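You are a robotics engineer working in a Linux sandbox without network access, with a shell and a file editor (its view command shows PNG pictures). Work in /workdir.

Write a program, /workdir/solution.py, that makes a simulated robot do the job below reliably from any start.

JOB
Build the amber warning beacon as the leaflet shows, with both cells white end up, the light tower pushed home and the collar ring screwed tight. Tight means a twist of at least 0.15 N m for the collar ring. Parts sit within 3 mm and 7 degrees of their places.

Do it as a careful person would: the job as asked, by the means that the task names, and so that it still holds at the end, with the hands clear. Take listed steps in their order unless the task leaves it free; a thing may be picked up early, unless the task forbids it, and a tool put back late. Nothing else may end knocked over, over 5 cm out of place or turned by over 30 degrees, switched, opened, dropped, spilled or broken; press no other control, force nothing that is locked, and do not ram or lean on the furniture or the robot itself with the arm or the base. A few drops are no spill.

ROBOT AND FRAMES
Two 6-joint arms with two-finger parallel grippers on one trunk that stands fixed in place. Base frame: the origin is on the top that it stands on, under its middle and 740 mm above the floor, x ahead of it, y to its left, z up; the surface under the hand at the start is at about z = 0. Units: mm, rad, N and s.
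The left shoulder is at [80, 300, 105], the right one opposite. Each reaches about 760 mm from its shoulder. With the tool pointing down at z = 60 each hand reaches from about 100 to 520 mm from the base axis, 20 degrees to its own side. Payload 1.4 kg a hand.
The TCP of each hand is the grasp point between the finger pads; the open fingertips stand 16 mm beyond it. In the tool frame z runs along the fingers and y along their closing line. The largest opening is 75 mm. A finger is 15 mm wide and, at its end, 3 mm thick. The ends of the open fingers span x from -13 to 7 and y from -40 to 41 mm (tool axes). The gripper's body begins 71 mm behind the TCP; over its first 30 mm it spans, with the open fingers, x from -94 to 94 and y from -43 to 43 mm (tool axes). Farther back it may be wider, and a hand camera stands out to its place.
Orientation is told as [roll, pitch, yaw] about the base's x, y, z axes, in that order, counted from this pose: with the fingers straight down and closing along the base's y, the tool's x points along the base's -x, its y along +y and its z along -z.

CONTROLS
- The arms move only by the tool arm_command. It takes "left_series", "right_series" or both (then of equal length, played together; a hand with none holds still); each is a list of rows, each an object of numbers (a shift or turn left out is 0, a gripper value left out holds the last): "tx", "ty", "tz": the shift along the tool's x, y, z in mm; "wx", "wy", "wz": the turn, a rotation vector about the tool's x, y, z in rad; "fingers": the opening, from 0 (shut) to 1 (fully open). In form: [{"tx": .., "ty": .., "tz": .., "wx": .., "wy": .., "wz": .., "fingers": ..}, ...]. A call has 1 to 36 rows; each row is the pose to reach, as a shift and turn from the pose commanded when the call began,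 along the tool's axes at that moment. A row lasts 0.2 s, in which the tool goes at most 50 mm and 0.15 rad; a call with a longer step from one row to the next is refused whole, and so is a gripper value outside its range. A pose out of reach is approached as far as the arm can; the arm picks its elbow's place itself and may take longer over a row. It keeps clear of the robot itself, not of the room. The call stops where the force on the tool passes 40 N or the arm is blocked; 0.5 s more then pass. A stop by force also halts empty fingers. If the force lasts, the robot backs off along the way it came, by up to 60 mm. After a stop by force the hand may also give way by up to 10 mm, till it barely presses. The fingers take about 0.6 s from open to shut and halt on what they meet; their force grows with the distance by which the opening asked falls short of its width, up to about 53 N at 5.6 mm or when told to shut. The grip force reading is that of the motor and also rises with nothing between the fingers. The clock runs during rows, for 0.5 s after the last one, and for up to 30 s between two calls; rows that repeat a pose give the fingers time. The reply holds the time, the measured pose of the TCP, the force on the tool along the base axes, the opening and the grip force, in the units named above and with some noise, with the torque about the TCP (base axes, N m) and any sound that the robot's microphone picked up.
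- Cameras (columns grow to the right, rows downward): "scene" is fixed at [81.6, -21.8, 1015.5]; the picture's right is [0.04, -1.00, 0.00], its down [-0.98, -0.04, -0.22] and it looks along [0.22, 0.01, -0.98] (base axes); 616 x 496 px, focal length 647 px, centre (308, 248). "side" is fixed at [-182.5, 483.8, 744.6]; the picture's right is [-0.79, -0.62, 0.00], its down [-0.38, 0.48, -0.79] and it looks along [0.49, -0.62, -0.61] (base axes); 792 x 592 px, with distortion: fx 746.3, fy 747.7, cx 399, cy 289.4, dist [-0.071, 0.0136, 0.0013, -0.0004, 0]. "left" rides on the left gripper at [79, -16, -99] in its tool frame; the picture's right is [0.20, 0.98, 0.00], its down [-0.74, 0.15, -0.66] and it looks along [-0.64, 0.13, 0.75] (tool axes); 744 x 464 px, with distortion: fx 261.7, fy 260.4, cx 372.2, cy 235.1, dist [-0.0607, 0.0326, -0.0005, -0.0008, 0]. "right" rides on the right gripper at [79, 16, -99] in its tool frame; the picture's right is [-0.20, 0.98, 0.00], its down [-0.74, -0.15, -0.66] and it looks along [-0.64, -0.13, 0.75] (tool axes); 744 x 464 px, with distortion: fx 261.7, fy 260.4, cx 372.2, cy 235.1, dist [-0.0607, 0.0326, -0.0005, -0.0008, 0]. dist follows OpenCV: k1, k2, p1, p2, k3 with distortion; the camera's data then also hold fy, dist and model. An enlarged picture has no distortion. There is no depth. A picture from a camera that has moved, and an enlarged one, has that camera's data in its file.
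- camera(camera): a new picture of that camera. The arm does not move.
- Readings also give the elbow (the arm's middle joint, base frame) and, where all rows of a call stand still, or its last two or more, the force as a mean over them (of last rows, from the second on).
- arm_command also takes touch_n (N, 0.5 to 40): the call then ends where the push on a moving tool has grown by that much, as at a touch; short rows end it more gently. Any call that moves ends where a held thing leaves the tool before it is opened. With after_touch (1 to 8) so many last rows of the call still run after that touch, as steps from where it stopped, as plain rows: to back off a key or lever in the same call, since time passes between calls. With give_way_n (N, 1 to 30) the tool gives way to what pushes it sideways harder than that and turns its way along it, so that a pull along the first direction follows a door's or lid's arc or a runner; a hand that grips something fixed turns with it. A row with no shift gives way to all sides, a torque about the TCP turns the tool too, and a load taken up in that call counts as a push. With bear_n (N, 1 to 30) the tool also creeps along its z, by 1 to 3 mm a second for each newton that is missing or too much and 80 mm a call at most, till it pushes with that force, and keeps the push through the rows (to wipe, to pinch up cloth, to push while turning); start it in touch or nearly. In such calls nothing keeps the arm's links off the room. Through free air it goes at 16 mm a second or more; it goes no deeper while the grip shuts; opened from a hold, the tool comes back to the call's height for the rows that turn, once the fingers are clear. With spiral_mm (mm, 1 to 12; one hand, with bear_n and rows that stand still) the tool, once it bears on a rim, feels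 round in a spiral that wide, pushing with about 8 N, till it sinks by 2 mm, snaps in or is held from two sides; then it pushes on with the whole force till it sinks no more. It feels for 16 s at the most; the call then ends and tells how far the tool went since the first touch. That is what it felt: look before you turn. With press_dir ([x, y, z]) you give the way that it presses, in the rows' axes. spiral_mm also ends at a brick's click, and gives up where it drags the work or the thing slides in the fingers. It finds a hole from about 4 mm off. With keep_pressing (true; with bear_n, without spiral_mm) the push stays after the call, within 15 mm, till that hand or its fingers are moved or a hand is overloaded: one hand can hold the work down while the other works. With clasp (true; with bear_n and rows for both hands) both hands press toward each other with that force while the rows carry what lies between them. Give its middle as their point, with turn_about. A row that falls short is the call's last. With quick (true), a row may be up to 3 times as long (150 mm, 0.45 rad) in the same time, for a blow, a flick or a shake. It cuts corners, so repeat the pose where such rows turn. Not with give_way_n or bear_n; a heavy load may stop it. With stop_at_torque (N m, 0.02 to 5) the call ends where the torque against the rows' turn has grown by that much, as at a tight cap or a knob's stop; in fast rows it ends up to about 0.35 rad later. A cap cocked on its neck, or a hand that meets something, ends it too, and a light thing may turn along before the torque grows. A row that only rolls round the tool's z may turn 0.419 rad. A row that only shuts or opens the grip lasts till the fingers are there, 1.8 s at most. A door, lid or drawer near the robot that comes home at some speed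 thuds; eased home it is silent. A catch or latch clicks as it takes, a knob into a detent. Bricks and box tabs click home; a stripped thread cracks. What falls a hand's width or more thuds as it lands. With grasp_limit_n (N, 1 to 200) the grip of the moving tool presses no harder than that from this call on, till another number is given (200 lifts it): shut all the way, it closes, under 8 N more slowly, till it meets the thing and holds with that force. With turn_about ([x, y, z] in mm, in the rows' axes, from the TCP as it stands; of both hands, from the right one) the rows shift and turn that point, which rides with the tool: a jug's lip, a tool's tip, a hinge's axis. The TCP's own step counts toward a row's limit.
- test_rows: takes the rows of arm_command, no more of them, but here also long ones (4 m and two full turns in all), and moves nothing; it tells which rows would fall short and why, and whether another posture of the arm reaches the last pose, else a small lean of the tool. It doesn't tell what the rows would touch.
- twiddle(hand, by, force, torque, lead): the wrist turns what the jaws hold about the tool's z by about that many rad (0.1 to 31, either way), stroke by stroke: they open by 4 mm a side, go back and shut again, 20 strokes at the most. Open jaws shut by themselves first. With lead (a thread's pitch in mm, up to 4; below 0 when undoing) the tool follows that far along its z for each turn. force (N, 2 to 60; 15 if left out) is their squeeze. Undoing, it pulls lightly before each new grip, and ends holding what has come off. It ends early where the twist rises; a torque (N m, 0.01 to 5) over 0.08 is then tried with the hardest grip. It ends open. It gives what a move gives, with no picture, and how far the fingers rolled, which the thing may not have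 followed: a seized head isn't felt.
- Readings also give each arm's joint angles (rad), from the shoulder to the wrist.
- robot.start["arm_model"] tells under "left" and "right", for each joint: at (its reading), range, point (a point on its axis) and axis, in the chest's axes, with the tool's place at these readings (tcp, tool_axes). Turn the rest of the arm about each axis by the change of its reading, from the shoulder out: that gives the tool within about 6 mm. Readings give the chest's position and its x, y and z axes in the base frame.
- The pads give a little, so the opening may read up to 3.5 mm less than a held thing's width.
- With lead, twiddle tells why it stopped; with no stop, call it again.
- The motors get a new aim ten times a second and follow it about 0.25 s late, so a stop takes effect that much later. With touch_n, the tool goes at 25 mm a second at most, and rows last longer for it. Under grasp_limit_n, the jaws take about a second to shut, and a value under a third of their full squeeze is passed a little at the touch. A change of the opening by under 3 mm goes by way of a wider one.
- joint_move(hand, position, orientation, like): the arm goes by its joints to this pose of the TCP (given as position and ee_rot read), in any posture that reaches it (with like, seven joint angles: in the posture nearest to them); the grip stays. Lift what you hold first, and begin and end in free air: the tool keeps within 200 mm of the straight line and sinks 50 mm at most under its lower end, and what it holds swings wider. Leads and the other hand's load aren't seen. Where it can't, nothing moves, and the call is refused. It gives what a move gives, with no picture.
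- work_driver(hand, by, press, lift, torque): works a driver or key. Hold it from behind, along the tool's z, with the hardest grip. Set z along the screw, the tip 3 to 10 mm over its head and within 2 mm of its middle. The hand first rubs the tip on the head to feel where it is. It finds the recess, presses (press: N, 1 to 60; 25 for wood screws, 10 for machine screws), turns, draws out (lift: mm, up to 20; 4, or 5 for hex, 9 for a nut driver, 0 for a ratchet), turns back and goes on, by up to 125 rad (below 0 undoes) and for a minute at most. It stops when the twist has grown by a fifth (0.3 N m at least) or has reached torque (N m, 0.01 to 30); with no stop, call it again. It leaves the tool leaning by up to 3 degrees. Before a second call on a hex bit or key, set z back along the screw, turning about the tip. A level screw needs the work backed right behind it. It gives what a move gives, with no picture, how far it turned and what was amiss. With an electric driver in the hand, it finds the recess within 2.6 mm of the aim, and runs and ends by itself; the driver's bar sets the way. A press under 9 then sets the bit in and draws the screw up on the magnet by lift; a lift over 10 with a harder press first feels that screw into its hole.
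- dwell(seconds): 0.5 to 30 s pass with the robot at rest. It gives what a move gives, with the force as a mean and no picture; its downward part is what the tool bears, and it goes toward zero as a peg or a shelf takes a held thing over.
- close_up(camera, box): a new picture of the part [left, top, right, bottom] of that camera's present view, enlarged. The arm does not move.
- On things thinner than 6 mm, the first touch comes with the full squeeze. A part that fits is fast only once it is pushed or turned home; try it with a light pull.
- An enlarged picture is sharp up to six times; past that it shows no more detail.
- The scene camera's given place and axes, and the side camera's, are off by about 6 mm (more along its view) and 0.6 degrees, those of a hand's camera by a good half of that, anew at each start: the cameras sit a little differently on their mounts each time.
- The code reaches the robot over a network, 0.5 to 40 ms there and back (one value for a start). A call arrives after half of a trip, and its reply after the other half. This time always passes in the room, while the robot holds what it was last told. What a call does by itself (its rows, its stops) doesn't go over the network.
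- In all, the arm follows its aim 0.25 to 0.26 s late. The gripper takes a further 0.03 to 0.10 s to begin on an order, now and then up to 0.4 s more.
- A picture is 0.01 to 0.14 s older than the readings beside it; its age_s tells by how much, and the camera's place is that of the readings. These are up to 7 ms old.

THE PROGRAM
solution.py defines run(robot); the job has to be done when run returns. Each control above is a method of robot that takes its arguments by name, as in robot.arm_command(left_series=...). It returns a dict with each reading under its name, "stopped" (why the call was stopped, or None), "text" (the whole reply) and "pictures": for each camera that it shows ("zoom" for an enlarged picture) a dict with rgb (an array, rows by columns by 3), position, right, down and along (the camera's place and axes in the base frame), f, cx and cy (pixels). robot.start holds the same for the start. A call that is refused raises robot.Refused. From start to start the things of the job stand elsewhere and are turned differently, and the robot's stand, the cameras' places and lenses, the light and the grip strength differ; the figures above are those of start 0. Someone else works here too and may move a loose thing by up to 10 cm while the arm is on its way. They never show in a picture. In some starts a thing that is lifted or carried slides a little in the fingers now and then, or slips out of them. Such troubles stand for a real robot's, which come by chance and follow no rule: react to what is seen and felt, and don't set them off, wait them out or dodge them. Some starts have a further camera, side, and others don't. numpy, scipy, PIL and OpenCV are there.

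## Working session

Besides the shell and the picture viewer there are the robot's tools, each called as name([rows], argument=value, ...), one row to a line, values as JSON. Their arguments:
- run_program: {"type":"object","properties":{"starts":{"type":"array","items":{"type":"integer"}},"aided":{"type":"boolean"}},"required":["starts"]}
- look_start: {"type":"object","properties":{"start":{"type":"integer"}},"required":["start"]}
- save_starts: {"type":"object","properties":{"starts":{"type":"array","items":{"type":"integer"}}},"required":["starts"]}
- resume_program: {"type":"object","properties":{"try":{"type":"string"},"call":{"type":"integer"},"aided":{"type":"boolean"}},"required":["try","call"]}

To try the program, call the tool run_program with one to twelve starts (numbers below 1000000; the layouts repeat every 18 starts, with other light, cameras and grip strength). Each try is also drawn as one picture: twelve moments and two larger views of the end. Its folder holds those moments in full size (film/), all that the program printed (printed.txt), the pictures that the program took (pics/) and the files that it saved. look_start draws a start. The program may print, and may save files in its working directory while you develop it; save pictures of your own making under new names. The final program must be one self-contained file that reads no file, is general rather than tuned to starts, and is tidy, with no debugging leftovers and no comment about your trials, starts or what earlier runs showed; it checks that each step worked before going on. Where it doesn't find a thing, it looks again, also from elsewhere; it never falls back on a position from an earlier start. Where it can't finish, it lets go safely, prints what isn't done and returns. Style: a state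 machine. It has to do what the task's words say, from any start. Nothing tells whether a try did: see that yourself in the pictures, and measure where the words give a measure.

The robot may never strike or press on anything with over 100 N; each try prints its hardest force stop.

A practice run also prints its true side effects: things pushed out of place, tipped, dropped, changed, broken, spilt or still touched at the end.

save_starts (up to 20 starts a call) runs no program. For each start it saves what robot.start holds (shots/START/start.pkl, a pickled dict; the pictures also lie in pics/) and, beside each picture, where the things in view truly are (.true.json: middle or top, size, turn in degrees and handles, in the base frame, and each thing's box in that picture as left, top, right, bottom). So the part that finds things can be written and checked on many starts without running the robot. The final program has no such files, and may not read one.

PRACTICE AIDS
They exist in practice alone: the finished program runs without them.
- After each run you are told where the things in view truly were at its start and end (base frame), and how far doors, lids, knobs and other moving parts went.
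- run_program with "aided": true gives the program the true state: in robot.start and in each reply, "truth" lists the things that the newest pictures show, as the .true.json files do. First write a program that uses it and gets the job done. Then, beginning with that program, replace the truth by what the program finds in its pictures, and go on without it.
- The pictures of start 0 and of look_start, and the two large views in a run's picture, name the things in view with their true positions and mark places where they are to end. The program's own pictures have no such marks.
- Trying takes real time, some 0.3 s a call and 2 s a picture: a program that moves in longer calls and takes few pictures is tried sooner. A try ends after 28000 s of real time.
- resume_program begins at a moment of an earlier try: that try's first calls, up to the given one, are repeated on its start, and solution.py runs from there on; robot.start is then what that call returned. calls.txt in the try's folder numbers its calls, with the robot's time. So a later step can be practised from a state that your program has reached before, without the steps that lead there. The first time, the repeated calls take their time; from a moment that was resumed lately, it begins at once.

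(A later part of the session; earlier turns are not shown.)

```bash
cd /workdir && cat src/45_survey.py; cat exp/common.py
```

```text
# ---------------------------------------------------------------- finding things on the table

TILE_SCALE, TILE_BORDER, PATCH = 1.8, 45.0, 48.0
SURE, LIKELY = 0.33, 0.14
LOOKOUTS = ((50, 260), (0, 170), (95, 190), (-35, 190))
# Large things are sought first, so that less of the table is left to search for the small ones.
SEARCH_ORDER = {"seal": 25, "base": 30, "collar": 29, "lens": 25, "board": 18, "cell": 9, "tower": 11}
POLE = np.array([(-0.12 * z, 0, z, 50 if z < 120 else 30) for z in range(0, 500, 25)])
WORK_AREA = (GRID[..., 0] > 0) & (GRID[..., 0] < 580) & (GRID[..., 1] < 400)


def surfaces(view):
    """Marks the pixels that show the green mat, and those that show something pale. The brightest things in a
    fixed camera's view are white, which tells its colour cast."""
    logs = np.log(cv2.GaussianBlur(view.rgb, (0, 0), 0.7) + 4)
    darkest = logs.min(-1)
    logs -= np.median(logs[darkest >= np.percentile(darkest, 96)], 0)
    green, blue, light = logs @ [-0.75, 1, -0.25], logs @ [0, -1, 1], logs.mean(-1)
    likely = (green >= np.percentile(green, 88)) & (light >= np.percentile(light, 15))
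    green, light = green / np.median(green[likely]), light - np.median(light[likely])
    mat = (green > 0.5) & (light > -0.8) & (blue < 0.15)
    return mat, ~mat & (light > -0.5) & (green > -0.3) & (np.ptp(logs, axis=-1) < 0.25)


def shadow_of(view, spheres):
    """Marks the pixels that these spheres cover."""
    image = np.zeros(view.size[::-1], np.uint8)
    for centre, radius in zip(spheres[:, :3], spheres[:, 3]):
        if apply(inverse(view.pose), centre)[2] > 2 * radius:
            cv2.circle(image, view.project(centre).astype(int).tolist(), int(radius * view.scale(centre)) + 1, 1, -1)
    return image > 0


def on_grid(view, mask):
    """A mask of pixels as it falls on the table's grid."""
    pixels = view.project(GRID)
    return (view.read(mask.astype(np.float32), pixels) > 0.5) & view.holds(pixels, 1)


def block(*sides):
    return np.ones([int(side / CELL) | 1 for side in sides], bool)


def covered_by(view, part, spare):
    """Marks the cells that a part covers in a view, with `spare` mm around them."""
    image = np.zeros(view.size[::-1], np.uint8)
    points = np.vstack([part.points, part.points * [1, 1, 0]])
    cv2.fillConvexPoly(image, cv2.convexHull(view.project(points).astype(np.int32)), 1)
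    return ndimage.binary_dilation(on_grid(view, image), block(2 * spare, 2 * spare))


def patches(marked):
    """The middles of the squares of the work area in which cells are marked."""
    marked = ndimage.binary_fill_holes(ndimage.binary_opening(marked, np.ones((2, 2)))) & WORK_AREA
    squares = np.unique(np.floor(GRID[marked] / PATCH), axis=0)
    return (squares + [0.5, 0.5, 0]) * PATCH


def tiles(view, places):
    """Boxes in a view whose enlarged pictures show all of these places, each with the places that it serves."""
    pixels, scales = view.project(places + 15 * UP), np.array([view.scale(place) for place in places])
    waiting = view.holds(pixels) & (scales > TILE_SCALE / 6)
    while waiting.any():
        scale = np.median(scales[waiting])
        size, border = view.size * np.clip(scale / TILE_SCALE, 1 / 5.9, 1), TILE_BORDER * scale
        corners = np.array(list(itertools.product(*pixels[waiting].T))) - border
        offsets = pixels - corners[:, None]
        served = ((offsets > border - 1) & (offsets < np.maximum(size - border, border + 1))).all(-1) & waiting
        served = served[served.sum(1).argmax()]
        corner = np.clip((pixels[served].min(0) + pixels[served].max(0) - size) / 2, 0, view.size - size)
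        yield [*corner, *(corner + size)], places[served]
        waiting &= ~served


def posed(shape, posture, place, yaw):
    """The pose of a thing that rests in a posture with its middle over a place."""
    return upright(place, yaw) @ shifted(posture, -middle_of(shape, posture))


def detect(view, shape, posture, places, radius, step=30 * DEG):
    """The best fits of a thing in one posture within `radius` of these places, as (merit, pose)."""
    period = 2 * np.pi if quarters_of(posture) == 1 else shape.period
    yaws, spread, found = np.arange(0, max(period, step / 2), step), ROUGH * [0.3, 0.3, 3, 1, 1, 0.2], []
    for place in places:
        tries = [peak for yaw in yaws for peak in search(view, shape, posed(shape, posture, place, yaw), radius, 2.0)]
        found += sorted(tries, key=first, reverse=True)[:3]
    for score, pose in sorted(found, key=first, reverse=True)[:10]:
        if score > 0.25:
            result = fit(view, shape, fit(view, shape, pose, spread, 2.5).pose, spread, 1.2)
            yield result.quality * search(view, shape, result.pose, 0, 1.1)[0][0], levelled(pose, result.pose)


def levelled(resting, seen):
    """A resting pose, shifted and turned on the level to where a thing was seen."""
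    return nudged(resting, twist_to(resting, seen) * [1, 1, 0, 0, 0, 1])


class Chart:
    """What the fixed cameras have shown of each cell of the table: bare mat, something pale, or anything else."""

    def __init__(self, arms):
        self.arms = arms
        self.bare, self.pale, self.seen, self.explained = np.zeros((4, *GRID.shape[:2]), bool)

    def enter(self, view):
        """Enters a camera's whole view; gives the cells that the robot does not hide in it, and the bare ones."""
        feet = [[*arm.foot[:2], z, 50] for arm in self.arms for z in (30, 70, 110)]
        robot = np.vstack([POLE, feet, *(arm.outline(arm.joints) + [0, 0, 0, 16] for arm in self.arms)])
        clear = on_grid(view, ~shadow_of(view, robot))
        for arm in self.arms:
            clear &= FOOT_PLATE.distance(GRID - arm.foot * [1, 1, 0]) > 16
        bare, pale = (on_grid(view, mask) & clear for mask in surfaces(view))
        self.bare, self.pale, self.seen = self.bare | bare, self.pale | pale, self.seen | clear
        return clear, bare

    def beyond(self):
        """Marks the cells behind the line along which the mat ends in pale paper or wall."""
        x, y = GRID[:, 0, 0], GRID[0, :, 1]
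        bare = ndimage.binary_opening(self.bare, block(8, 8))

        def share(mask, start, length):
            return np.mean([np.roll(mask, -k, 0) for k in range(int(start / CELL), int((start + length) / CELL))], 0)

        ends = (share(bare, -12, 12) > 0.6) & (share(bare, 0, 90) == 0) & (share(self.pale, 0, 20) > 0.3)
        ends &= ((x > 300) & (x < x[-1] - 90))[:, None]
        known = ends.any(0) | bare[x > x[-1] - 110].any(0)
        known &= ndimage.uniform_filter1d(known.astype(float), 15) > 0.4
        if not known.any():
            return GRID[..., 0] > np.max(x[bare.any(1)], initial=400)
        limits = np.where(ends.any(0), x[ends.argmax(0)], x[-1] - 90)[known]
        limits = ndimage.median_filter(limits, 41, mode="nearest")
        sides = np.clip(np.searchsorted(y[known], y) + [[-1], [0]], 0, len(limits) - 1)
        return GRID[..., 0] >= ndimage.minimum_filter1d(limits[sides].min(0), 7)

    def wall(self):
        """How far to the right the mat is seen to reach."""
        bare = ndimage.binary_opening(self.bare & (GRID[..., 0] < 480), block(20, 20))
        return np.percentile(GRID[0, bare.argmax(1)[bare.any(1)], 1], 25) if bare.any() else -440.0

    def clutter(self):
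        """Marks the cells that are covered by something other than the things of the job."""
        return ndimage.binary_opening(self.seen & ~self.bare & ~self.explained & self.table(), block(12, 12))

    def table(self):
        return ~self.beyond() & (GRID[..., 1] > self.wall() + 20) & (GRID[..., 0] > 0)


class Survey:
    """Finds things anywhere on the table, and charts what else is there."""

    def __init__(self, link, world):
        self.link, self.world, self.chart = link, world, Chart(world.arms)
        self.cameras = [camera for camera in ("scene", "side") if camera in link.reply["pictures"]]
        self.refuted, self.finds, self.views = [], [], []

    def locate(self):
        """Looks for the lost things with the arm in one posture after another, until all are found. The first
        round uses the camera overhead, the second one the others."""
        arm, self.finds, self.views = self.world.arms[0], [], []
        open_cells = WORK_AREA.copy()
        for number, lookout in enumerate([None, *LOOKOUTS, *LOOKOUTS]):
            if lookout and not self.go(arm, arm.lookout(*lookout)):
                continue
            late = number > len(LOOKOUTS)
            for camera in self.cameras:
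                wide = View(self.link.camera(camera))
                clear, bare = self.chart.enter(wide)
                self.views.append(wide)
                if camera == "scene":
                    open_cells &= ~bare
                if (camera == "scene") != late:
                    self.scan(camera, wide, clear & ~bare, thorough=late)
            if late:
                self.scan(arm.side, View(self.link.camera(arm.side), arm.camera), open_cells, thorough=True)
            self.fence()
            if number and not self.lost():
                return
        self.assign(LIKELY)
        self.fence()

    def lost(self):
        return [part for part in self.world.parts if part.lost and part is not self.world.holder]

    def known(self):
        return [part for part in self.world.parts if not part.lost and not carried_by(part, self.lost())]

    def go(self, arm, q):
        load = arm.held and (arm.held.shape, arm.held.local)
        if self.world.room(arm, q, arm.opening, load) < 10:
            return False
        self.world.travel(arm, q)
        return True

    def scan(self, camera, wide, marked, thorough):
        """Searches the marked cells in enlarged pictures of one camera."""
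        marked = marked & self.chart.table()

        def unexplained():
            known = [part for part in self.known() if not thorough and part is not self.world.holder]
            return patches(marked & ~np.any([covered_by(wide, part, 6) for part in known] or [False], 0))

        if not self.lost():
            return
        zooms = [(View(self.link.close_up(camera, box), wide.pose), places)
                 for box, places in tiles(wide, unexplained())]
        for kind in SEARCH_ORDER:
            sought = [part for part in self.lost() if part.kind == kind]
            for posture in max((part.postures for part in sought), key=len, default=[]):
                if any(part.lost for part in sought):
                    left, shape = unexplained().tolist(), self.world.figure(sought[0])
                    for view, places in zooms:
                        places = [place for place in places if place.tolist() in left]
                        found = detect(view, shape, posture, places, 0.72 * PATCH)
                        self.finds += [(merit, kind, pose) for merit, pose in found]
                    self.assign(SURE)

    def assign(self, least):
        """Takes the best finds on the table for the lost things, unless something else is known to be there."""
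        table = self.chart.table()
        for merit, kind, pose in sorted(self.finds, key=first, reverse=True):
            part, place = next((part for part in self.lost() if part.kind == kind), None), middle_of(SHAPES[kind], pose)
            taken = [(other.middle, max(SEARCH_ORDER[kind], SEARCH_ORDER[other.kind]) + 14 * (other.kind == kind))
                     for other in self.world.parts if other.mark and not other.lost and other is not self.world.holder]
            taken += [(spot, 20) for refuted_kind, spot in self.refuted if refuted_kind == kind]
            free = table[cells_at(place)] and all(norm(place - spot) > gap for spot, gap in taken)
            if part and merit >= least and free:
                part.rest(pose, ROUGH)

    def find_holder(self, seal):
        """Finds the holder under the seal ring, with the camera of the hand that is over it."""
        arm, holder = min(self.world.arms, key=lambda arm: norm(arm.pose[:3, 3] - seal.middle)), self.world.holder
        view = View(self.link.camera(arm.side), arm.camera, [arm.fingers, (seal.shape, seal.pose)])
        merit, pose = max(detect(view, holder.shape, frame(), [seal.middle], 6, 3 * DEG), key=first, default=(0, None))
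        if merit > SURE:
            holder.rest(pose, ROUGH * [1, 1, 1, 1, 1, 0.04])
            self.fence()

    def fence(self):
        """Tells the world what to keep away from: the leaflets, the wall, and other things on the table."""
        for view, part in itertools.product(self.views, self.known()):
            self.chart.explained |= covered_by(view, part, 14)
        self.world.obstacles = [Obstacle([Relief(self.chart.beyond(), 270, 22 * DEG)], margin=8),
                                Obstacle([Box((-900, -2000, 0), (1500, self.chart.wall(), 1500))], margin=15),
                                Obstacle([Relief(self.chart.clutter(), 75 if self.lost() else 50)], margin=4)]
import sys,os,glob,pickle,json,time
from PIL import Image
for f in sorted(glob.glob('/workdir/src/[0-8]*.py')): exec(compile(open(f).read(),f,'exec'))
Part.disturbed=False; Planner.cramped=set()
np.set_printoptions(precision=2,suppress=True,linewidth=200)
def load(run):
    R=pickle.load(open(f'{run}/rec.pkl','rb'))
    for r in R: r['pic']=dict(r['cam'],rgb=np.array(Image.open(f"{run}/{r['file']}").convert('RGB')))
    return R
def draw(view,items,gamma=0.7,text=None):
    im=(255*(view.rgb/255)**gamma).astype(np.uint8).copy()
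    for shape,pose in items:
        t=Trace(view,shape,pose)
        if not len(t.chosen): continue
        sc=view.scale(pose[:3,3]); g,s=find_edges(view,t,max(.3*sc,2))
        for p,gg,ss in zip(t.pixels,g,s):
            ok=abs(gg)<max(.22*sc,1.2) and ss>.12
            cv2.circle(im,tuple(int(round(v*16)) for v in p),18,(0,255,0) if ok else (255,0,255),-1,cv2.LINE_AA,4)
    if text: cv2.putText(im,text,(4,im.shape[0]-8),0,.5,(255,255,0),1,cv2.LINE_AA)
    return im
def sheet(ims,out,cols=2,w=None):
    if w: ims=[cv2.resize(i,(w,int(i.shape[0]*w/i.shape[1])),interpolation=cv2.INTER_AREA) for i in ims]
    H=max(i.shape[0] for i in ims);W=max(i.shape[1] for i in ims); M=np.zeros((H*((len(ims)+cols-1)//cols),W*cols,3),np.uint8)
    for k,i in enumerate(ims): M[k//cols*H:k//cols*H+i.shape[0],k%cols*W:k%cols*W+i.shape[1]]=i
    Image.fromarray(M).save(out)
class FakeLink:
    def __init__(s,start=0): s.reply=pickle.load(open(f'/workdir/shots/{start}/start.pkl','rb'))
def state(path):
    link=FakeLink()
    class U(pickle.Unpickler):
        def persistent_load(s,i): return link if i[0]=='link' else globals()[i[1]] if i[0]=='cls' else SHAPES[i[1]]
    H=U(open(path,'rb')).load(); link.reply={**link.reply,**getattr(H,'saved_reply',{})}; return H
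def ps(p): return '%s yaw %.1f tilt %.1f'%(p[:3,3].round(1),yaw_of(p)/DEG,tilt_of(p)/DEG)
def get(H,kind): return next(p for p in H.world.parts if p.kind==kind)
def recs(run):
    R=pickle.load(open(f'/workdir/runs/{run}/rec.pkl','rb')); J={}
    files=sorted(glob.glob(f'/workdir/runs/{run}/pics/*_zoom.json'),key=lambda f:int(os.path.basename(f).split('_')[0])); ds=[json.load(open(f)) for f in files]; i=0
    for r in R:
        for j in range(i,len(ds)):
            if abs(ds[j]['f']-r['focal'][0])<.06 and abs(ds[j]['cx']-.5-r['centre'][0])<.06 and abs(ds[j]['cy']-.5-r['centre'][1])<.06: r['file']=files[j][:-5]+'.png'; r['data']=ds[j]; i=j+1; break
    return [r for r in R if 'file' in r]
def view_of(r,skip=()):
    v=View(dict(r['data'],rgb=np.array(Image.open(r['file']).convert('RGB'))),r['camera']); v.screens=[(Shape([],[Fingers(r['opening'],1.2)]),r['tool'])]; return v
```

run_program(starts=[242,244,249,250,251,253,254,255,256,257])

```text
start 242: the program ran to its end; ended at 775 s after 575 calls; force stops 0; side effects: none; picture: runs/072_start242/film.png
truly, at the start (base frame, mm): beacon base middle [322.0, -202.0, 37.0], turned -96.0 degrees; blue cell middle [422.0, -50.0, 14.0], turned 58.0 degrees; blue cell middle [158.0, -158.0, 14.0], turned -119.0 degrees; round flasher board middle [138.0, -212.0, 6.0], turned 114.0 degrees; seal ring middle [285.0, -30.0, 27.0], turned 86.0 degrees; amber lens middle [330.0, -328.0, 31.0], turned -13.0 degrees; light tower middle [238.0, -151.0, 7.0], turned -151.0 degrees; collar ring middle [147.0, -47.0, 10.0], turned 50.0 degrees; flasher board middle [416.0, 264.0, 21.0], turned -90.0 degrees; flasher board middle [372.0, 264.0, 21.0], turned -90.0 degrees; red lens middle [388.0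, 360.0, 22.0], turned -94.0 degrees; parts holder middle [393.0, 240.0, 10.0], turned -90.0 degrees; flasher board middle [416.0, 216.0, 21.0], turned -90.0 degrees; flasher board middle [372.0, 216.0, 21.0], turned -90.0 degrees; speaker middle [273.0, 240.0, 9.0], turned 90.0 degrees; light bar base middle [273.0, 405.0, 16.0], turned -90.0 degrees
truly, at the end (base frame, mm): beacon base middle [261.0, -250.0, 37.0], turned -163.0 degrees; blue cell middle [269.0, -247.0, 52.0], turned 15.0 degrees; blue cell middle [252.0, -253.0, 52.0], turned 148.0 degrees; round flasher board middle [260.0, -250.0, 72.0], turned 17.0 degrees; seal ring middle [261.0, -250.0, 48.0], turned 72.0 degrees; amber lens middle [261.0, -250.0, 81.0], turned -18.0 degrees; light tower middle [259.0, -251.0, 86.0], turned 17.0 degrees; collar ring middle [261.0, -250.0, 46.0], turned -36.0 degrees; light bar base middle [273.0, 405.0, 16.0], turned -90.0 degrees; parts holder middle [323.0, -32.0, 15.0], turned -94.0 degrees; speaker middle [273.0, 240.0, 9.0], turned 90.0 degrees; red lens middle [388.0, 360.0, 22.0], turned -94.0 degrees; flasher board middle [372.0, 264.0, 21.0], turned -90.0 degrees; flasher board middle [372.0, 216.0, 21.0], turned -90.0 degrees; flasher board middle [416.0, 264.0, 21.0], turned -90.0 degrees; parts holder middle [393.0, 240.0, 10.0], turned -90.0 degrees
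measure: the base is not where it was expected
fetch: the right arm did not get there: it fell short
unseat: the seal has not come off its boss
The beacon is built.

start 244: the program ran to its end; ended at 817 s after 582 calls; force stops 0; side effects: none; picture: runs/072_start244/film.png
truly, at the start (base frame, mm): beacon base middle [203.0, -420.0, 37.0], turned 20.0 degrees; blue cell middle [363.0, -70.0, 14.0], turned -124.0 degrees; blue cell middle [228.0, -169.0, 14.0], turned -173.0 degrees; round flasher board middle [380.0, -324.0, 6.0], turned 123.0 degrees; seal ring middle [304.0, -168.0, 27.0], turned 61.0 degrees; amber lens middle [302.0, -306.0, 31.0], turned 14.0 degrees; light tower middle [339.0, -447.0, 7.0], turned -161.0 degrees; collar ring middle [410.0, -428.0, 10.0], turned -65.0 degrees; red lens middle [388.0, 260.0, 22.0], turned -94.0 degrees; light bar base middle [273.0, 305.0, 16.0], turned -90.0 degrees; flasher board middle [416.0, 164.0, 21.0], turned -90.0 degrees; flasher board middle [372.0, 164.0, 21.0], turned -90.0 degrees; parts holder middle [338.0, -187.0, 15.0], turned -119.0 degrees; parts holder middle [393.0, 140.0, 10.0], turned -90.0 degrees; flasher board middle [416.0, 116.0, 21.0], turned -90.0 degrees; flasher board middle [372.0, 116.0, 21.0], turned -90.0 degrees
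truly, at the end (base frame, mm): beacon base middle [203.0, -417.0, 37.0], turned -102.0 degrees; blue cell middle [201.0, -426.0, 52.0], turned 120.0 degrees; blue cell middle [205.0, -408.0, 52.0], turned 102.0 degrees; round flasher board middle [203.0, -416.0, 72.0], turned 79.0 degrees; seal ring middle [203.0, -417.0, 48.0], turned -30.0 degrees; amber lens middle [203.0, -417.0, 81.0], turned -50.0 degrees; light tower middle [203.0, -417.0, 86.0], turned 79.0 degrees; collar ring middle [203.0, -417.0, 46.0], turned -123.0 degrees; light bar base middle [273.0, 305.0, 16.0], turned -90.0 degrees; parts holder middle [338.0, -186.0, 15.0], turned -119.0 degrees; red lens middle [388.0, 260.0, 22.0], turned -94.0 degrees; speaker middle [273.0, 140.0, 9.0], turned 90.0 degrees; flasher board middle [372.0, 116.0, 21.0], turned -90.0 degrees; flasher board middle [372.0, 164.0, 21.0], turned -90.0 degrees; flasher board middle [416.0, 116.0, 21.0], turned -90.0 degrees; flasher board middle [416.0, 164.0, 21.0], turned -90.0 degrees
fit: no clear way for the right arm
fit: no clear way for the right arm
fit: the board is not where it was expected
The beacon is built.

start 249: the program ran to its end; ended at 676 s after 500 calls; force stops 0; side effects: none; picture: runs/072_start249/film.png
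truly, at the start (base frame, mm): beacon base middle [379.0, -192.0, 37.0], turned -159.0 degrees; blue cell middle [216.0, -198.0, 14.0], turned 101.0 degrees; blue cell middle [406.0, -298.0, 14.0], turned 81.0 degrees; round flasher board middle [228.0, -321.0, 6.0], turned 79.0 degrees; seal ring middle [302.0, -61.0, 27.0], turned 89.0 degrees; amber lens middle [93.0, -119.0, 31.0], turned -28.0 degrees; light tower middle [237.0, -254.0, 7.0], turned -122.0 degrees; collar ring middle [332.0, -364.0, 10.0], turned -103.0 degrees; red lens middle [388.0, 310.0, 22.0], turned -94.0 degrees; flasher board middle [416.0, 214.0, 21.0], turned -90.0 degrees; flasher board middle [372.0, 214.0, 21.0], turned -90.0 degrees; parts holder middle [393.0, 190.0, 10.0], turned -90.0 degrees; flasher board middle [416.0, 166.0, 21.0], turned -90.0 degrees; flasher board middle [372.0, 166.0, 21.0], turned -90.0 degrees; light bar base middle [273.0, 355.0, 16.0], turned -90.0 degrees; speaker middle [273.0, 190.0, 9.0], turned 90.0 degrees
truly, at the end (base frame, mm): beacon base middle [294.0, -282.0, 37.0], turned 123.0 degrees; blue cell middle [289.0, -274.0, 52.0], turned 94.0 degrees; round flasher board middle [294.0, -282.0, 72.0], turned 122.0 degrees; seal ring middle [294.0, -282.0, 48.0], turned -25.0 degrees; amber lens middle [294.0, -282.0, 81.0], turned -107.0 degrees; light tower middle [294.0, -283.0, 86.0], turned 122.0 degrees; collar ring middle [294.0, -282.0, 46.0], turned -126.0 degrees; light bar base middle [273.0, 355.0, 16.0], turned -90.0 degrees; parts holder middle [340.0, -62.0, 15.0], turned -91.0 degrees; red lens middle [388.0, 310.0, 22.0], turned -94.0 degrees; speaker middle [273.0, 190.0, 9.0], turned 90.0 degrees; flasher board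 middle [372.0, 214.0, 21.0], turned -90.0 degrees; flasher board middle [416.0, 214.0, 21.0], turned -90.0 degrees; flasher board middle [372.0, 166.0, 21.0], turned -90.0 degrees; parts holder middle [393.0, 190.0, 10.0], turned -90.0 degrees; flasher board middle [416.0, 166.0, 21.0], turned -90.0 degrees
The beacon is built.

start 250: the program ran to its end; ended at 786 s after 565 calls; force stops 0; side effects: none; picture: runs/072_start250/film.png
truly, at the start (base frame, mm): beacon base middle [252.0, -111.0, 37.0], turned -102.0 degrees; blue cell middle [335.0, 82.0, 8.0], turned -8.0 degrees; blue cell middle [340.0, -141.0, 14.0], turned -78.0 degrees; round flasher board middle [250.0, -210.0, 6.0], turned 80.0 degrees; seal ring middle [223.0, 40.0, 27.0], turned 78.0 degrees; amber lens middle [446.0, -78.0, 31.0], turned 156.0 degrees; light tower middle [220.0, -295.0, 7.0], turned -95.0 degrees; collar ring middle [440.0, -202.0, 10.0], turned -113.0 degrees; flasher board middle [416.0, 264.0, 21.0], turned -90.0 degrees; flasher board middle [372.0, 264.0, 21.0], turned -90.0 degrees; red lens middle [388.0, 360.0, 22.0], turned -94.0 degrees; parts holder middle [393.0, 240.0, 10.0], turned -90.0 degrees; flasher board middle [416.0, 216.0, 21.0], turned -90.0 degrees; flasher board middle [372.0, 216.0, 21.0], turned -90.0 degrees; speaker middle [273.0, 240.0, 9.0], turned 90.0 degrees; light bar base middle [273.0, 405.0, 16.0], turned -90.0 degrees
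truly, at the end (base frame, mm): beacon base middle [252.0, -115.0, 37.0], turned 170.0 degrees; blue cell middle [243.0, -114.0, 52.0], turned -42.0 degrees; blue cell middle [261.0, -117.0, 52.0], turned -90.0 degrees; round flasher board middle [252.0, -116.0, 72.0], turned 170.0 degrees; seal ring middle [252.0, -115.0, 48.0], turned 9.0 degrees; amber lens middle [252.0, -115.0, 81.0], turned 149.0 degrees; light tower middle [252.0, -116.0, 86.0], turned 170.0 degrees; collar ring middle [252.0, -115.0, 46.0], turned -105.0 degrees; light bar base middle [273.0, 405.0, 16.0], turned -90.0 degrees; speaker middle [273.0, 240.0, 9.0], turned 90.0 degrees; red lens middle [388.0, 360.0, 22.0], turned -94.0 degrees; flasher board middle [372.0, 264.0, 21.0], turned -90.0 degrees; flasher board middle [372.0, 216.0, 21.0], turned -90.0 degrees; flasher board middle [416.0, 264.0, 21.0], turned -90.0 degrees; parts holder middle [393.0, 240.0, 10.0], turned -90.0 degrees; flasher board middle [416.0, 216.0, 21.0], turned -90.0 degrees
fit: the cell does not go in
The beacon is built.

start 251: the program ran to its end; ended at 699 s after 528 calls; force stops 0; side effects: none; picture: runs/072_start251/film.png
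truly, at the start (base frame, mm): beacon base middle [159.0, -75.0, 37.0], turned 41.0 degrees; blue cell middle [337.0, 121.0, 14.0], turned -29.0 degrees; blue cell middle [302.0, -81.0, 14.0], turned 11.0 degrees; round flasher board middle [129.0, -171.0, 6.0], turned 140.0 degrees; seal ring middle [178.0, 57.0, 27.0], turned 102.0 degrees; amber lens middle [284.0, -286.0, 31.0], turned -70.0 degrees; light tower middle [378.0, -113.0, 7.0], turned 8.0 degrees; collar ring middle [303.0, -153.0, 10.0], turned 117.0 degrees; flasher board middle [366.0, 314.0, 21.0], turned -90.0 degrees; flasher board middle [366.0, 266.0, 21.0], turned -90.0 degrees; parts holder middle [343.0, 290.0, 10.0], turned -90.0 degrees; flasher board middle [322.0, 314.0, 21.0], turned -90.0 degrees; flasher board middle [322.0, 266.0, 21.0], turned -90.0 degrees; red lens middle [338.0, 410.0, 22.0], turned -94.0 degrees; leaflet middle [547.0, -203.0, 133.0], turned -89.0 degrees; speaker middle [223.0, 290.0, 9.0], turned 90.0 degrees
truly, at the end (base frame, mm): beacon base middle [161.0, -82.0, 37.0], turned -25.0 degrees; blue cell middle [169.0, -86.0, 52.0], turned -94.0 degrees; blue cell middle [153.0, -78.0, 52.0], turned -42.0 degrees; round flasher board middle [161.0, -82.0, 72.0], turned 156.0 degrees; seal ring middle [161.0, -81.0, 48.0], turned 20.0 degrees; amber lens middle [161.0, -81.0, 81.0], turned -58.0 degrees; light tower middle [161.0, -82.0, 86.0], turned 156.0 degrees; collar ring middle [161.0, -82.0, 46.0], turned 82.0 degrees; light bar base middle [223.0, 455.0, 16.0], turned -90.0 degrees; speaker middle [223.0, 290.0, 9.0], turned 90.0 degrees; red lens middle [338.0, 410.0, 22.0], turned -94.0 degrees; flasher board middle [322.0, 314.0, 21.0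], turned -90.0 degrees; flasher board middle [322.0, 266.0, 21.0], turned -90.0 degrees; flasher board middle [366.0, 314.0, 21.0], turned -90.0 degrees; parts holder middle [343.0, 290.0, 10.0], turned -90.0 degrees; flasher board middle [366.0, 266.0, 21.0], turned -90.0 degrees
The beacon is built.

start 253: the program ran to its end; ended at 773 s after 541 calls; force stops 0; side effects: none; picture: runs/072_start253/film.png
truly, at the start (base frame, mm): beacon base middle [350.0, -79.0, 37.0], turned -96.0 degrees; blue cell middle [337.0, 73.0, 14.0], turned 13.0 degrees; blue cell middle [76.0, -56.0, 14.0], turned 52.0 degrees; round flasher board middle [205.0, -156.0, 6.0], turned 84.0 degrees; seal ring middle [187.0, -19.0, 27.0], turned 90.0 degrees; amber lens middle [351.0, -281.0, 31.0], turned 155.0 degrees; light tower middle [138.0, -224.0, 7.0], turned 155.0 degrees; collar ring middle [196.0, -319.0, 10.0], turned -163.0 degrees; flasher board middle [316.0, 264.0, 21.0], turned -90.0 degrees; flasher board middle [316.0, 216.0, 21.0], turned -90.0 degrees; red lens middle [288.0, 360.0, 22.0], turned -94.0 degrees; parts holder middle [293.0, 240.0, 10.0], turned -90.0 degrees; leaflet middle [517.0, 405.0, 133.0], turned -90.0 degrees; flasher board middle [272.0, 264.0, 21.0], turned -90.0 degrees; flasher board middle [272.0, 216.0, 21.0], turned -90.0 degrees; leaflet middle [525.0, -171.0, 133.0], turned -91.0 degrees
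truly, at the end (base frame, mm): beacon base middle [296.0, -123.0, 37.0], turned 131.0 degrees; blue cell middle [303.0, -130.0, 52.0], turned 45.0 degrees; blue cell middle [291.0, -116.0, 52.0], turned -41.0 degrees; seal ring middle [296.0, -123.0, 48.0], turned 12.0 degrees; amber lens middle [297.0, -124.0, 81.0], turned -165.0 degrees; collar ring middle [296.0, -123.0, 46.0], turned -131.0 degrees; light bar base middle [173.0, 405.0, 16.0], turned -90.0 degrees; red lens middle [288.0, 360.0, 22.0], turned -94.0 degrees; flasher board middle [272.0, 264.0, 21.0], turned -90.0 degrees; speaker middle [173.0, 240.0, 9.0], turned 90.0 degrees; flasher board middle [316.0, 264.0, 21.0], turned -90.0 degrees; parts holder middle [293.0, 240.0, 10.0], turned -90.0 degrees; flasher board middle [272.0, 216.0, 21.0], turned -90.0 degrees; flasher board middle [316.0, 216.0, 21.0], turned -90.0 degrees; leaflet middle [517.0, 405.0, 133.0], turned -90.0 degrees; parts holder middle [225.0, -19.0, 15.0], turned -90.0 degrees
fetch: the left arm did not get there: it fell short
The beacon is built.

start 254: the program ran to its end; ended at 889 s after 573 calls; force stops 0; side effects: none; picture: runs/072_start254/film.png
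truly, at the start (base frame, mm): beacon base middle [307.0, -328.0, 37.0], turned -73.0 degrees; blue cell middle [472.0, -148.0, 14.0], turned 168.0 degrees; blue cell middle [145.0, -485.0, 14.0], turned -76.0 degrees; round flasher board middle [353.0, -83.0, 6.0], turned -21.0 degrees; seal ring middle [296.0, -224.0, 27.0], turned 85.0 degrees; amber lens middle [265.0, -416.0, 31.0], turned 176.0 degrees; light tower middle [384.0, -449.0, 7.0], turned 46.0 degrees; collar ring middle [192.0, -312.0, 10.0], turned -55.0 degrees; parts holder middle [334.0, -228.0, 15.0], turned -95.0 degrees; red lens middle [388.0, 160.0, 22.0], turned -94.0 degrees; light bar base middle [273.0, 205.0, 16.0], turned -90.0 degrees; leaflet middle [539.0, -443.0, 133.0], turned -94.0 degrees; leaflet middle [617.0, 205.0, 133.0], turned -90.0 degrees; flasher board middle [416.0, 64.0, 21.0], turned -90.0 degrees; flasher board middle [372.0, 64.0, 21.0], turned -90.0 degrees; parts holder middle [393.0, 40.0, 10.0], turned -90.0 degrees
truly, at the end (base frame, mm): beacon base middle [304.0, -329.0, 37.0], turned 146.0 degrees; blue cell middle [297.0, -324.0, 52.0], turned -64.0 degrees; blue cell middle [312.0, -334.0, 52.0], turned -73.0 degrees; round flasher board middle [304.0, -329.0, 72.0], turned 146.0 degrees; seal ring middle [304.0, -329.0, 48.0], turned 4.0 degrees; amber lens middle [305.0, -329.0, 81.0], turned 146.0 degrees; light tower middle [305.0, -329.0, 86.0], turned -34.0 degrees; collar ring middle [304.0, -329.0, 46.0], turned 171.0 degrees; speaker middle [273.0, 40.0, 9.0], turned 90.0 degrees; parts holder middle [334.0, -228.0, 15.0], turned -95.0 degrees; flasher board middle [372.0, 16.0, 21.0], turned -90.0 degrees; light bar base middle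 [273.0, 205.0, 16.0], turned -90.0 degrees; flasher board middle [372.0, 64.0, 21.0], turned -90.0 degrees; flasher board middle [416.0, 16.0, 21.0], turned -90.0 degrees; parts holder middle [393.0, 40.0, 10.0], turned -90.0 degrees; flasher board middle [416.0, 64.0, 21.0], turned -90.0 degrees
fetch: the cell is not where it was expected
The beacon is built.

start 255: the program ran to its end; ended at 657 s after 494 calls; force stops 0; side effects: none; picture: runs/072_start255/film.png
truly, at the start (base frame, mm): beacon base middle [328.0, -146.0, 37.0], turned 92.0 degrees; blue cell middle [370.0, 102.0, 14.0], turned -176.0 degrees; blue cell middle [244.0, -148.0, 14.0], turned 56.0 degrees; round flasher board middle [199.0, -70.0, 6.0], turned -158.0 degrees; seal ring middle [159.0, 39.0, 27.0], turned 87.0 degrees; amber lens middle [269.0, -263.0, 31.0], turned -176.0 degrees; light tower middle [283.0, -77.0, 7.0], turned 19.0 degrees; collar ring middle [380.0, -62.0, 10.0], turned -4.0 degrees; flasher board middle [416.0, 314.0, 21.0], turned -90.0 degrees; flasher board middle [372.0, 314.0, 21.0], turned -90.0 degrees; flasher board middle [416.0, 266.0, 21.0], turned -90.0 degrees; flasher board middle [372.0, 266.0, 21.0], turned -90.0 degrees; parts holder middle [393.0, 290.0, 10.0], turned -90.0 degrees; red lens middle [388.0, 410.0, 22.0], turned -94.0 degrees; speaker middle [273.0, 290.0, 9.0], turned 90.0 degrees; light bar base middle [273.0, 455.0, 16.0], turned -90.0 degrees
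truly, at the end (base frame, mm): beacon base middle [324.0, -186.0, 37.0], turned 111.0 degrees; blue cell middle [327.0, -194.0, 52.0], turned 93.0 degrees; blue cell middle [320.0, -177.0, 52.0], turned -23.0 degrees; amber lens middle [323.0, -186.0, 81.0], turned 130.0 degrees; light tower middle [323.0, -186.0, 86.0], turned 111.0 degrees; collar ring middle [324.0, -186.0, 46.0], turned -95.0 degrees; light bar base middle [273.0, 455.0, 16.0], turned -90.0 degrees; speaker middle [273.0, 290.0, 9.0], turned 90.0 degrees; parts holder middle [197.0, 37.0, 15.0], turned -93.0 degrees; flasher board middle [372.0, 314.0, 21.0], turned -90.0 degrees; red lens middle [388.0, 410.0, 22.0], turned -94.0 degrees; flasher board middle [372.0, 266.0, 21.0], turned -90.0 degrees; parts holder middle [393.0, 290.0, 10.0], turned -90.0 degrees; flasher board middle [416.0, 314.0, 21.0], turned -90.0 degrees; flasher board middle [416.0, 266.0, 21.0], turned -90.0 degrees; leaflet middle [586.0, -87.0, 133.0], turned -103.0 degrees
The beacon is built.

start 256: the program ran to its end; ended at 749 s after 526 calls; force stops 0; side effects: none; picture: runs/072_start256/film.png
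truly, at the start (base frame, mm): beacon base middle [288.0, -390.0, 37.0], turned 137.0 degrees; blue cell middle [388.0, -288.0, 14.0], turned -95.0 degrees; blue cell middle [441.0, -200.0, 14.0], turned -22.0 degrees; round flasher board middle [126.0, -475.0, 6.0], turned -49.0 degrees; seal ring middle [176.0, -189.0, 27.0], turned 79.0 degrees; amber lens middle [438.0, -446.0, 31.0], turned -165.0 degrees; light tower middle [205.0, -394.0, 7.0], turned -16.0 degrees; collar ring middle [382.0, -347.0, 10.0], turned 13.0 degrees; red lens middle [388.0, 160.0, 22.0], turned -94.0 degrees; light bar base middle [273.0, 205.0, 16.0], turned -90.0 degrees; leaflet middle [627.0, -333.0, 133.0], turned -87.0 degrees; leaflet middle [617.0, 205.0, 133.0], turned -90.0 degrees; parts holder middle [213.0, -196.0, 15.0], turned -101.0 degrees; flasher board middle [416.0, 64.0, 21.0], turned -90.0 degrees; flasher board middle [372.0, 64.0, 21.0], turned -90.0 degrees; parts holder middle [393.0, 40.0, 10.0], turned -90.0 degrees
truly, at the end (base frame, mm): beacon base middle [286.0, -391.0, 37.0], turned 109.0 degrees; blue cell middle [288.0, -399.0, 52.0], turned -75.0 degrees; round flasher board middle [285.0, -390.0, 72.0], turned 109.0 degrees; seal ring middle [286.0, -391.0, 48.0], turned 2.0 degrees; amber lens middle [286.0, -391.0, 81.0], turned 151.0 degrees; light tower middle [285.0, -389.0, 86.0], turned 109.0 degrees; collar ring middle [286.0, -391.0, 46.0], turned -36.0 degrees; parts holder middle [213.0, -196.0, 15.0], turned -101.0 degrees; speaker middle [273.0, 40.0, 9.0], turned 90.0 degrees; flasher board middle [372.0, 16.0, 21.0], turned -90.0 degrees; light bar base middle [273.0, 205.0, 16.0], turned -90.0 degrees; flasher board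 middle [372.0, 64.0, 21.0], turned -90.0 degrees; flasher board middle [416.0, 16.0, 21.0], turned -90.0 degrees; parts holder middle [393.0, 40.0, 10.0], turned -90.0 degrees; flasher board middle [416.0, 64.0, 21.0], turned -90.0 degrees; red lens middle [388.0, 160.0, 22.0], turned -94.0 degrees
The beacon is built.

start 257: the program ran to its end; ended at 694 s after 487 calls; force stops 0; side effects: none; picture: runs/072_start257/film.png
truly, at the start (base frame, mm): beacon base middle [360.0, -301.0, 37.0], turned -58.0 degrees; blue cell middle [356.0, 126.0, 14.0], turned -164.0 degrees; blue cell middle [248.0, -204.0, 14.0], turned -22.0 degrees; round flasher board middle [191.0, -325.0, 6.0], turned 57.0 degrees; seal ring middle [272.0, -75.0, 27.0], turned 74.0 degrees; amber lens middle [259.0, 49.0, 31.0], turned 130.0 degrees; light tower middle [302.0, -203.0, 7.0], turned -177.0 degrees; collar ring middle [167.0, -23.0, 10.0], turned -59.0 degrees; flasher board middle [416.0, 264.0, 21.0], turned -90.0 degrees; flasher board middle [372.0, 264.0, 21.0], turned -90.0 degrees; red lens middle [388.0, 360.0, 22.0], turned -94.0 degrees; parts holder middle [393.0, 240.0, 10.0], turned -90.0 degrees; flasher board middle [416.0, 216.0, 21.0], turned -90.0 degrees; flasher board middle [372.0, 216.0, 21.0], turned -90.0 degrees; speaker middle [273.0, 240.0, 9.0], turned 90.0 degrees; light bar base middle [273.0, 405.0, 16.0], turned -90.0 degrees
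truly, at the end (base frame, mm): beacon base middle [315.0, -312.0, 37.0], turned -32.0 degrees; blue cell middle [322.0, -317.0, 52.0], turned 71.0 degrees; blue cell middle [307.0, -307.0, 52.0], turned -152.0 degrees; round flasher board middle [315.0, -312.0, 72.0], turned -32.0 degrees; seal ring middle [314.0, -312.0, 48.0], turned -23.0 degrees; amber lens middle [315.0, -312.0, 81.0], turned -1.0 degrees; light tower middle [315.0, -312.0, 86.0], turned -32.0 degrees; collar ring middle [315.0, -312.0, 46.0], turned 145.0 degrees; light bar base middle [273.0, 405.0, 16.0], turned -90.0 degrees; parts holder middle [308.0, -86.0, 15.0], turned -106.0 degrees; speaker middle [273.0, 240.0, 9.0], turned 90.0 degrees; red lens middle [388.0, 360.0, 22.0], turned -94.0 degrees; flasher board middle [372.0, 264.0, 21.0], turned -90.0 degrees; flasher board middle [372.0, 216.0, 21.0], turned -90.0 degrees; flasher board middle [416.0, 264.0, 21.0], turned -90.0 degrees; parts holder middle [393.0, 240.0, 10.0], turned -90.0 degrees
The beacon is built.
```

```bash
cd /workdir && cp solution.py solution_072.py && ls runs/072_start242 runs/072_start242/film && tail -15 runs/072_start242/calls.txt | cut -c1-260; ls runs/072_start242/pics | wc -l; grep -n "def tighten" -A48 src/60_skills.py
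```

```text
runs/072_start242:
calls.txt
film
film.png
pics
printed.txt
solution.py

runs/072_start242/film:
00_0s.png
01_43s.png
02_56s.png
03_108s.png
04_132s.png
05_196s.png
06_246s.png
07_311s.png
08_384s.png
09_525s.png
10_654s.png
11_775s.png
561 759.3 s arm_command
562 760.2 s arm_command
563 761.2 s arm_command
564 762.1 s arm_command
565 763.1 s arm_command
566 764.0 s arm_command
567 764.9 s arm_command
568 765.9 s arm_command
569 766.8 s arm_command
570 767.8 s arm_command
571 768.9 s arm_command
572 769.6 s arm_command
573 769.7 s close_up
574 772.6 s arm_command
575 775.1 s arm_command
354
486:    def tighten(self):
487-        """Turns on in small steps under a hard press; gives the twist that the collar has taken."""
488-        yaws, twists = self.planner.stroke(self.arm), [0.0]
489-        start = yaws[max(len(yaws) // 2 - 5, 0)]
490-        self.take(start)
491-        for press in np.linspace(0, HARD_PRESS, 4)[1:]:
492-            self.turn([start] * 2, press)
493-        for yaw in np.arange(start, max(start - 64 * DEG, yaws[-1]), -4 * DEG)[1:]:
494-            twists.append(self.twist(self.turn([yaw] * 2, HARD_PRESS)))
495-            if min(twists[-2:]) > AMPLE or sum(twist > TIGHT for twist in twists) > 4:
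496-                break
497-        self.turn([yaw_of(self.arm.pose @ frame(rotation=TOOL_DOWN))] * 2, HARD_PRESS / 2)
498-        self.leave()
499-        return float(np.mean(twists[-2:]))
```

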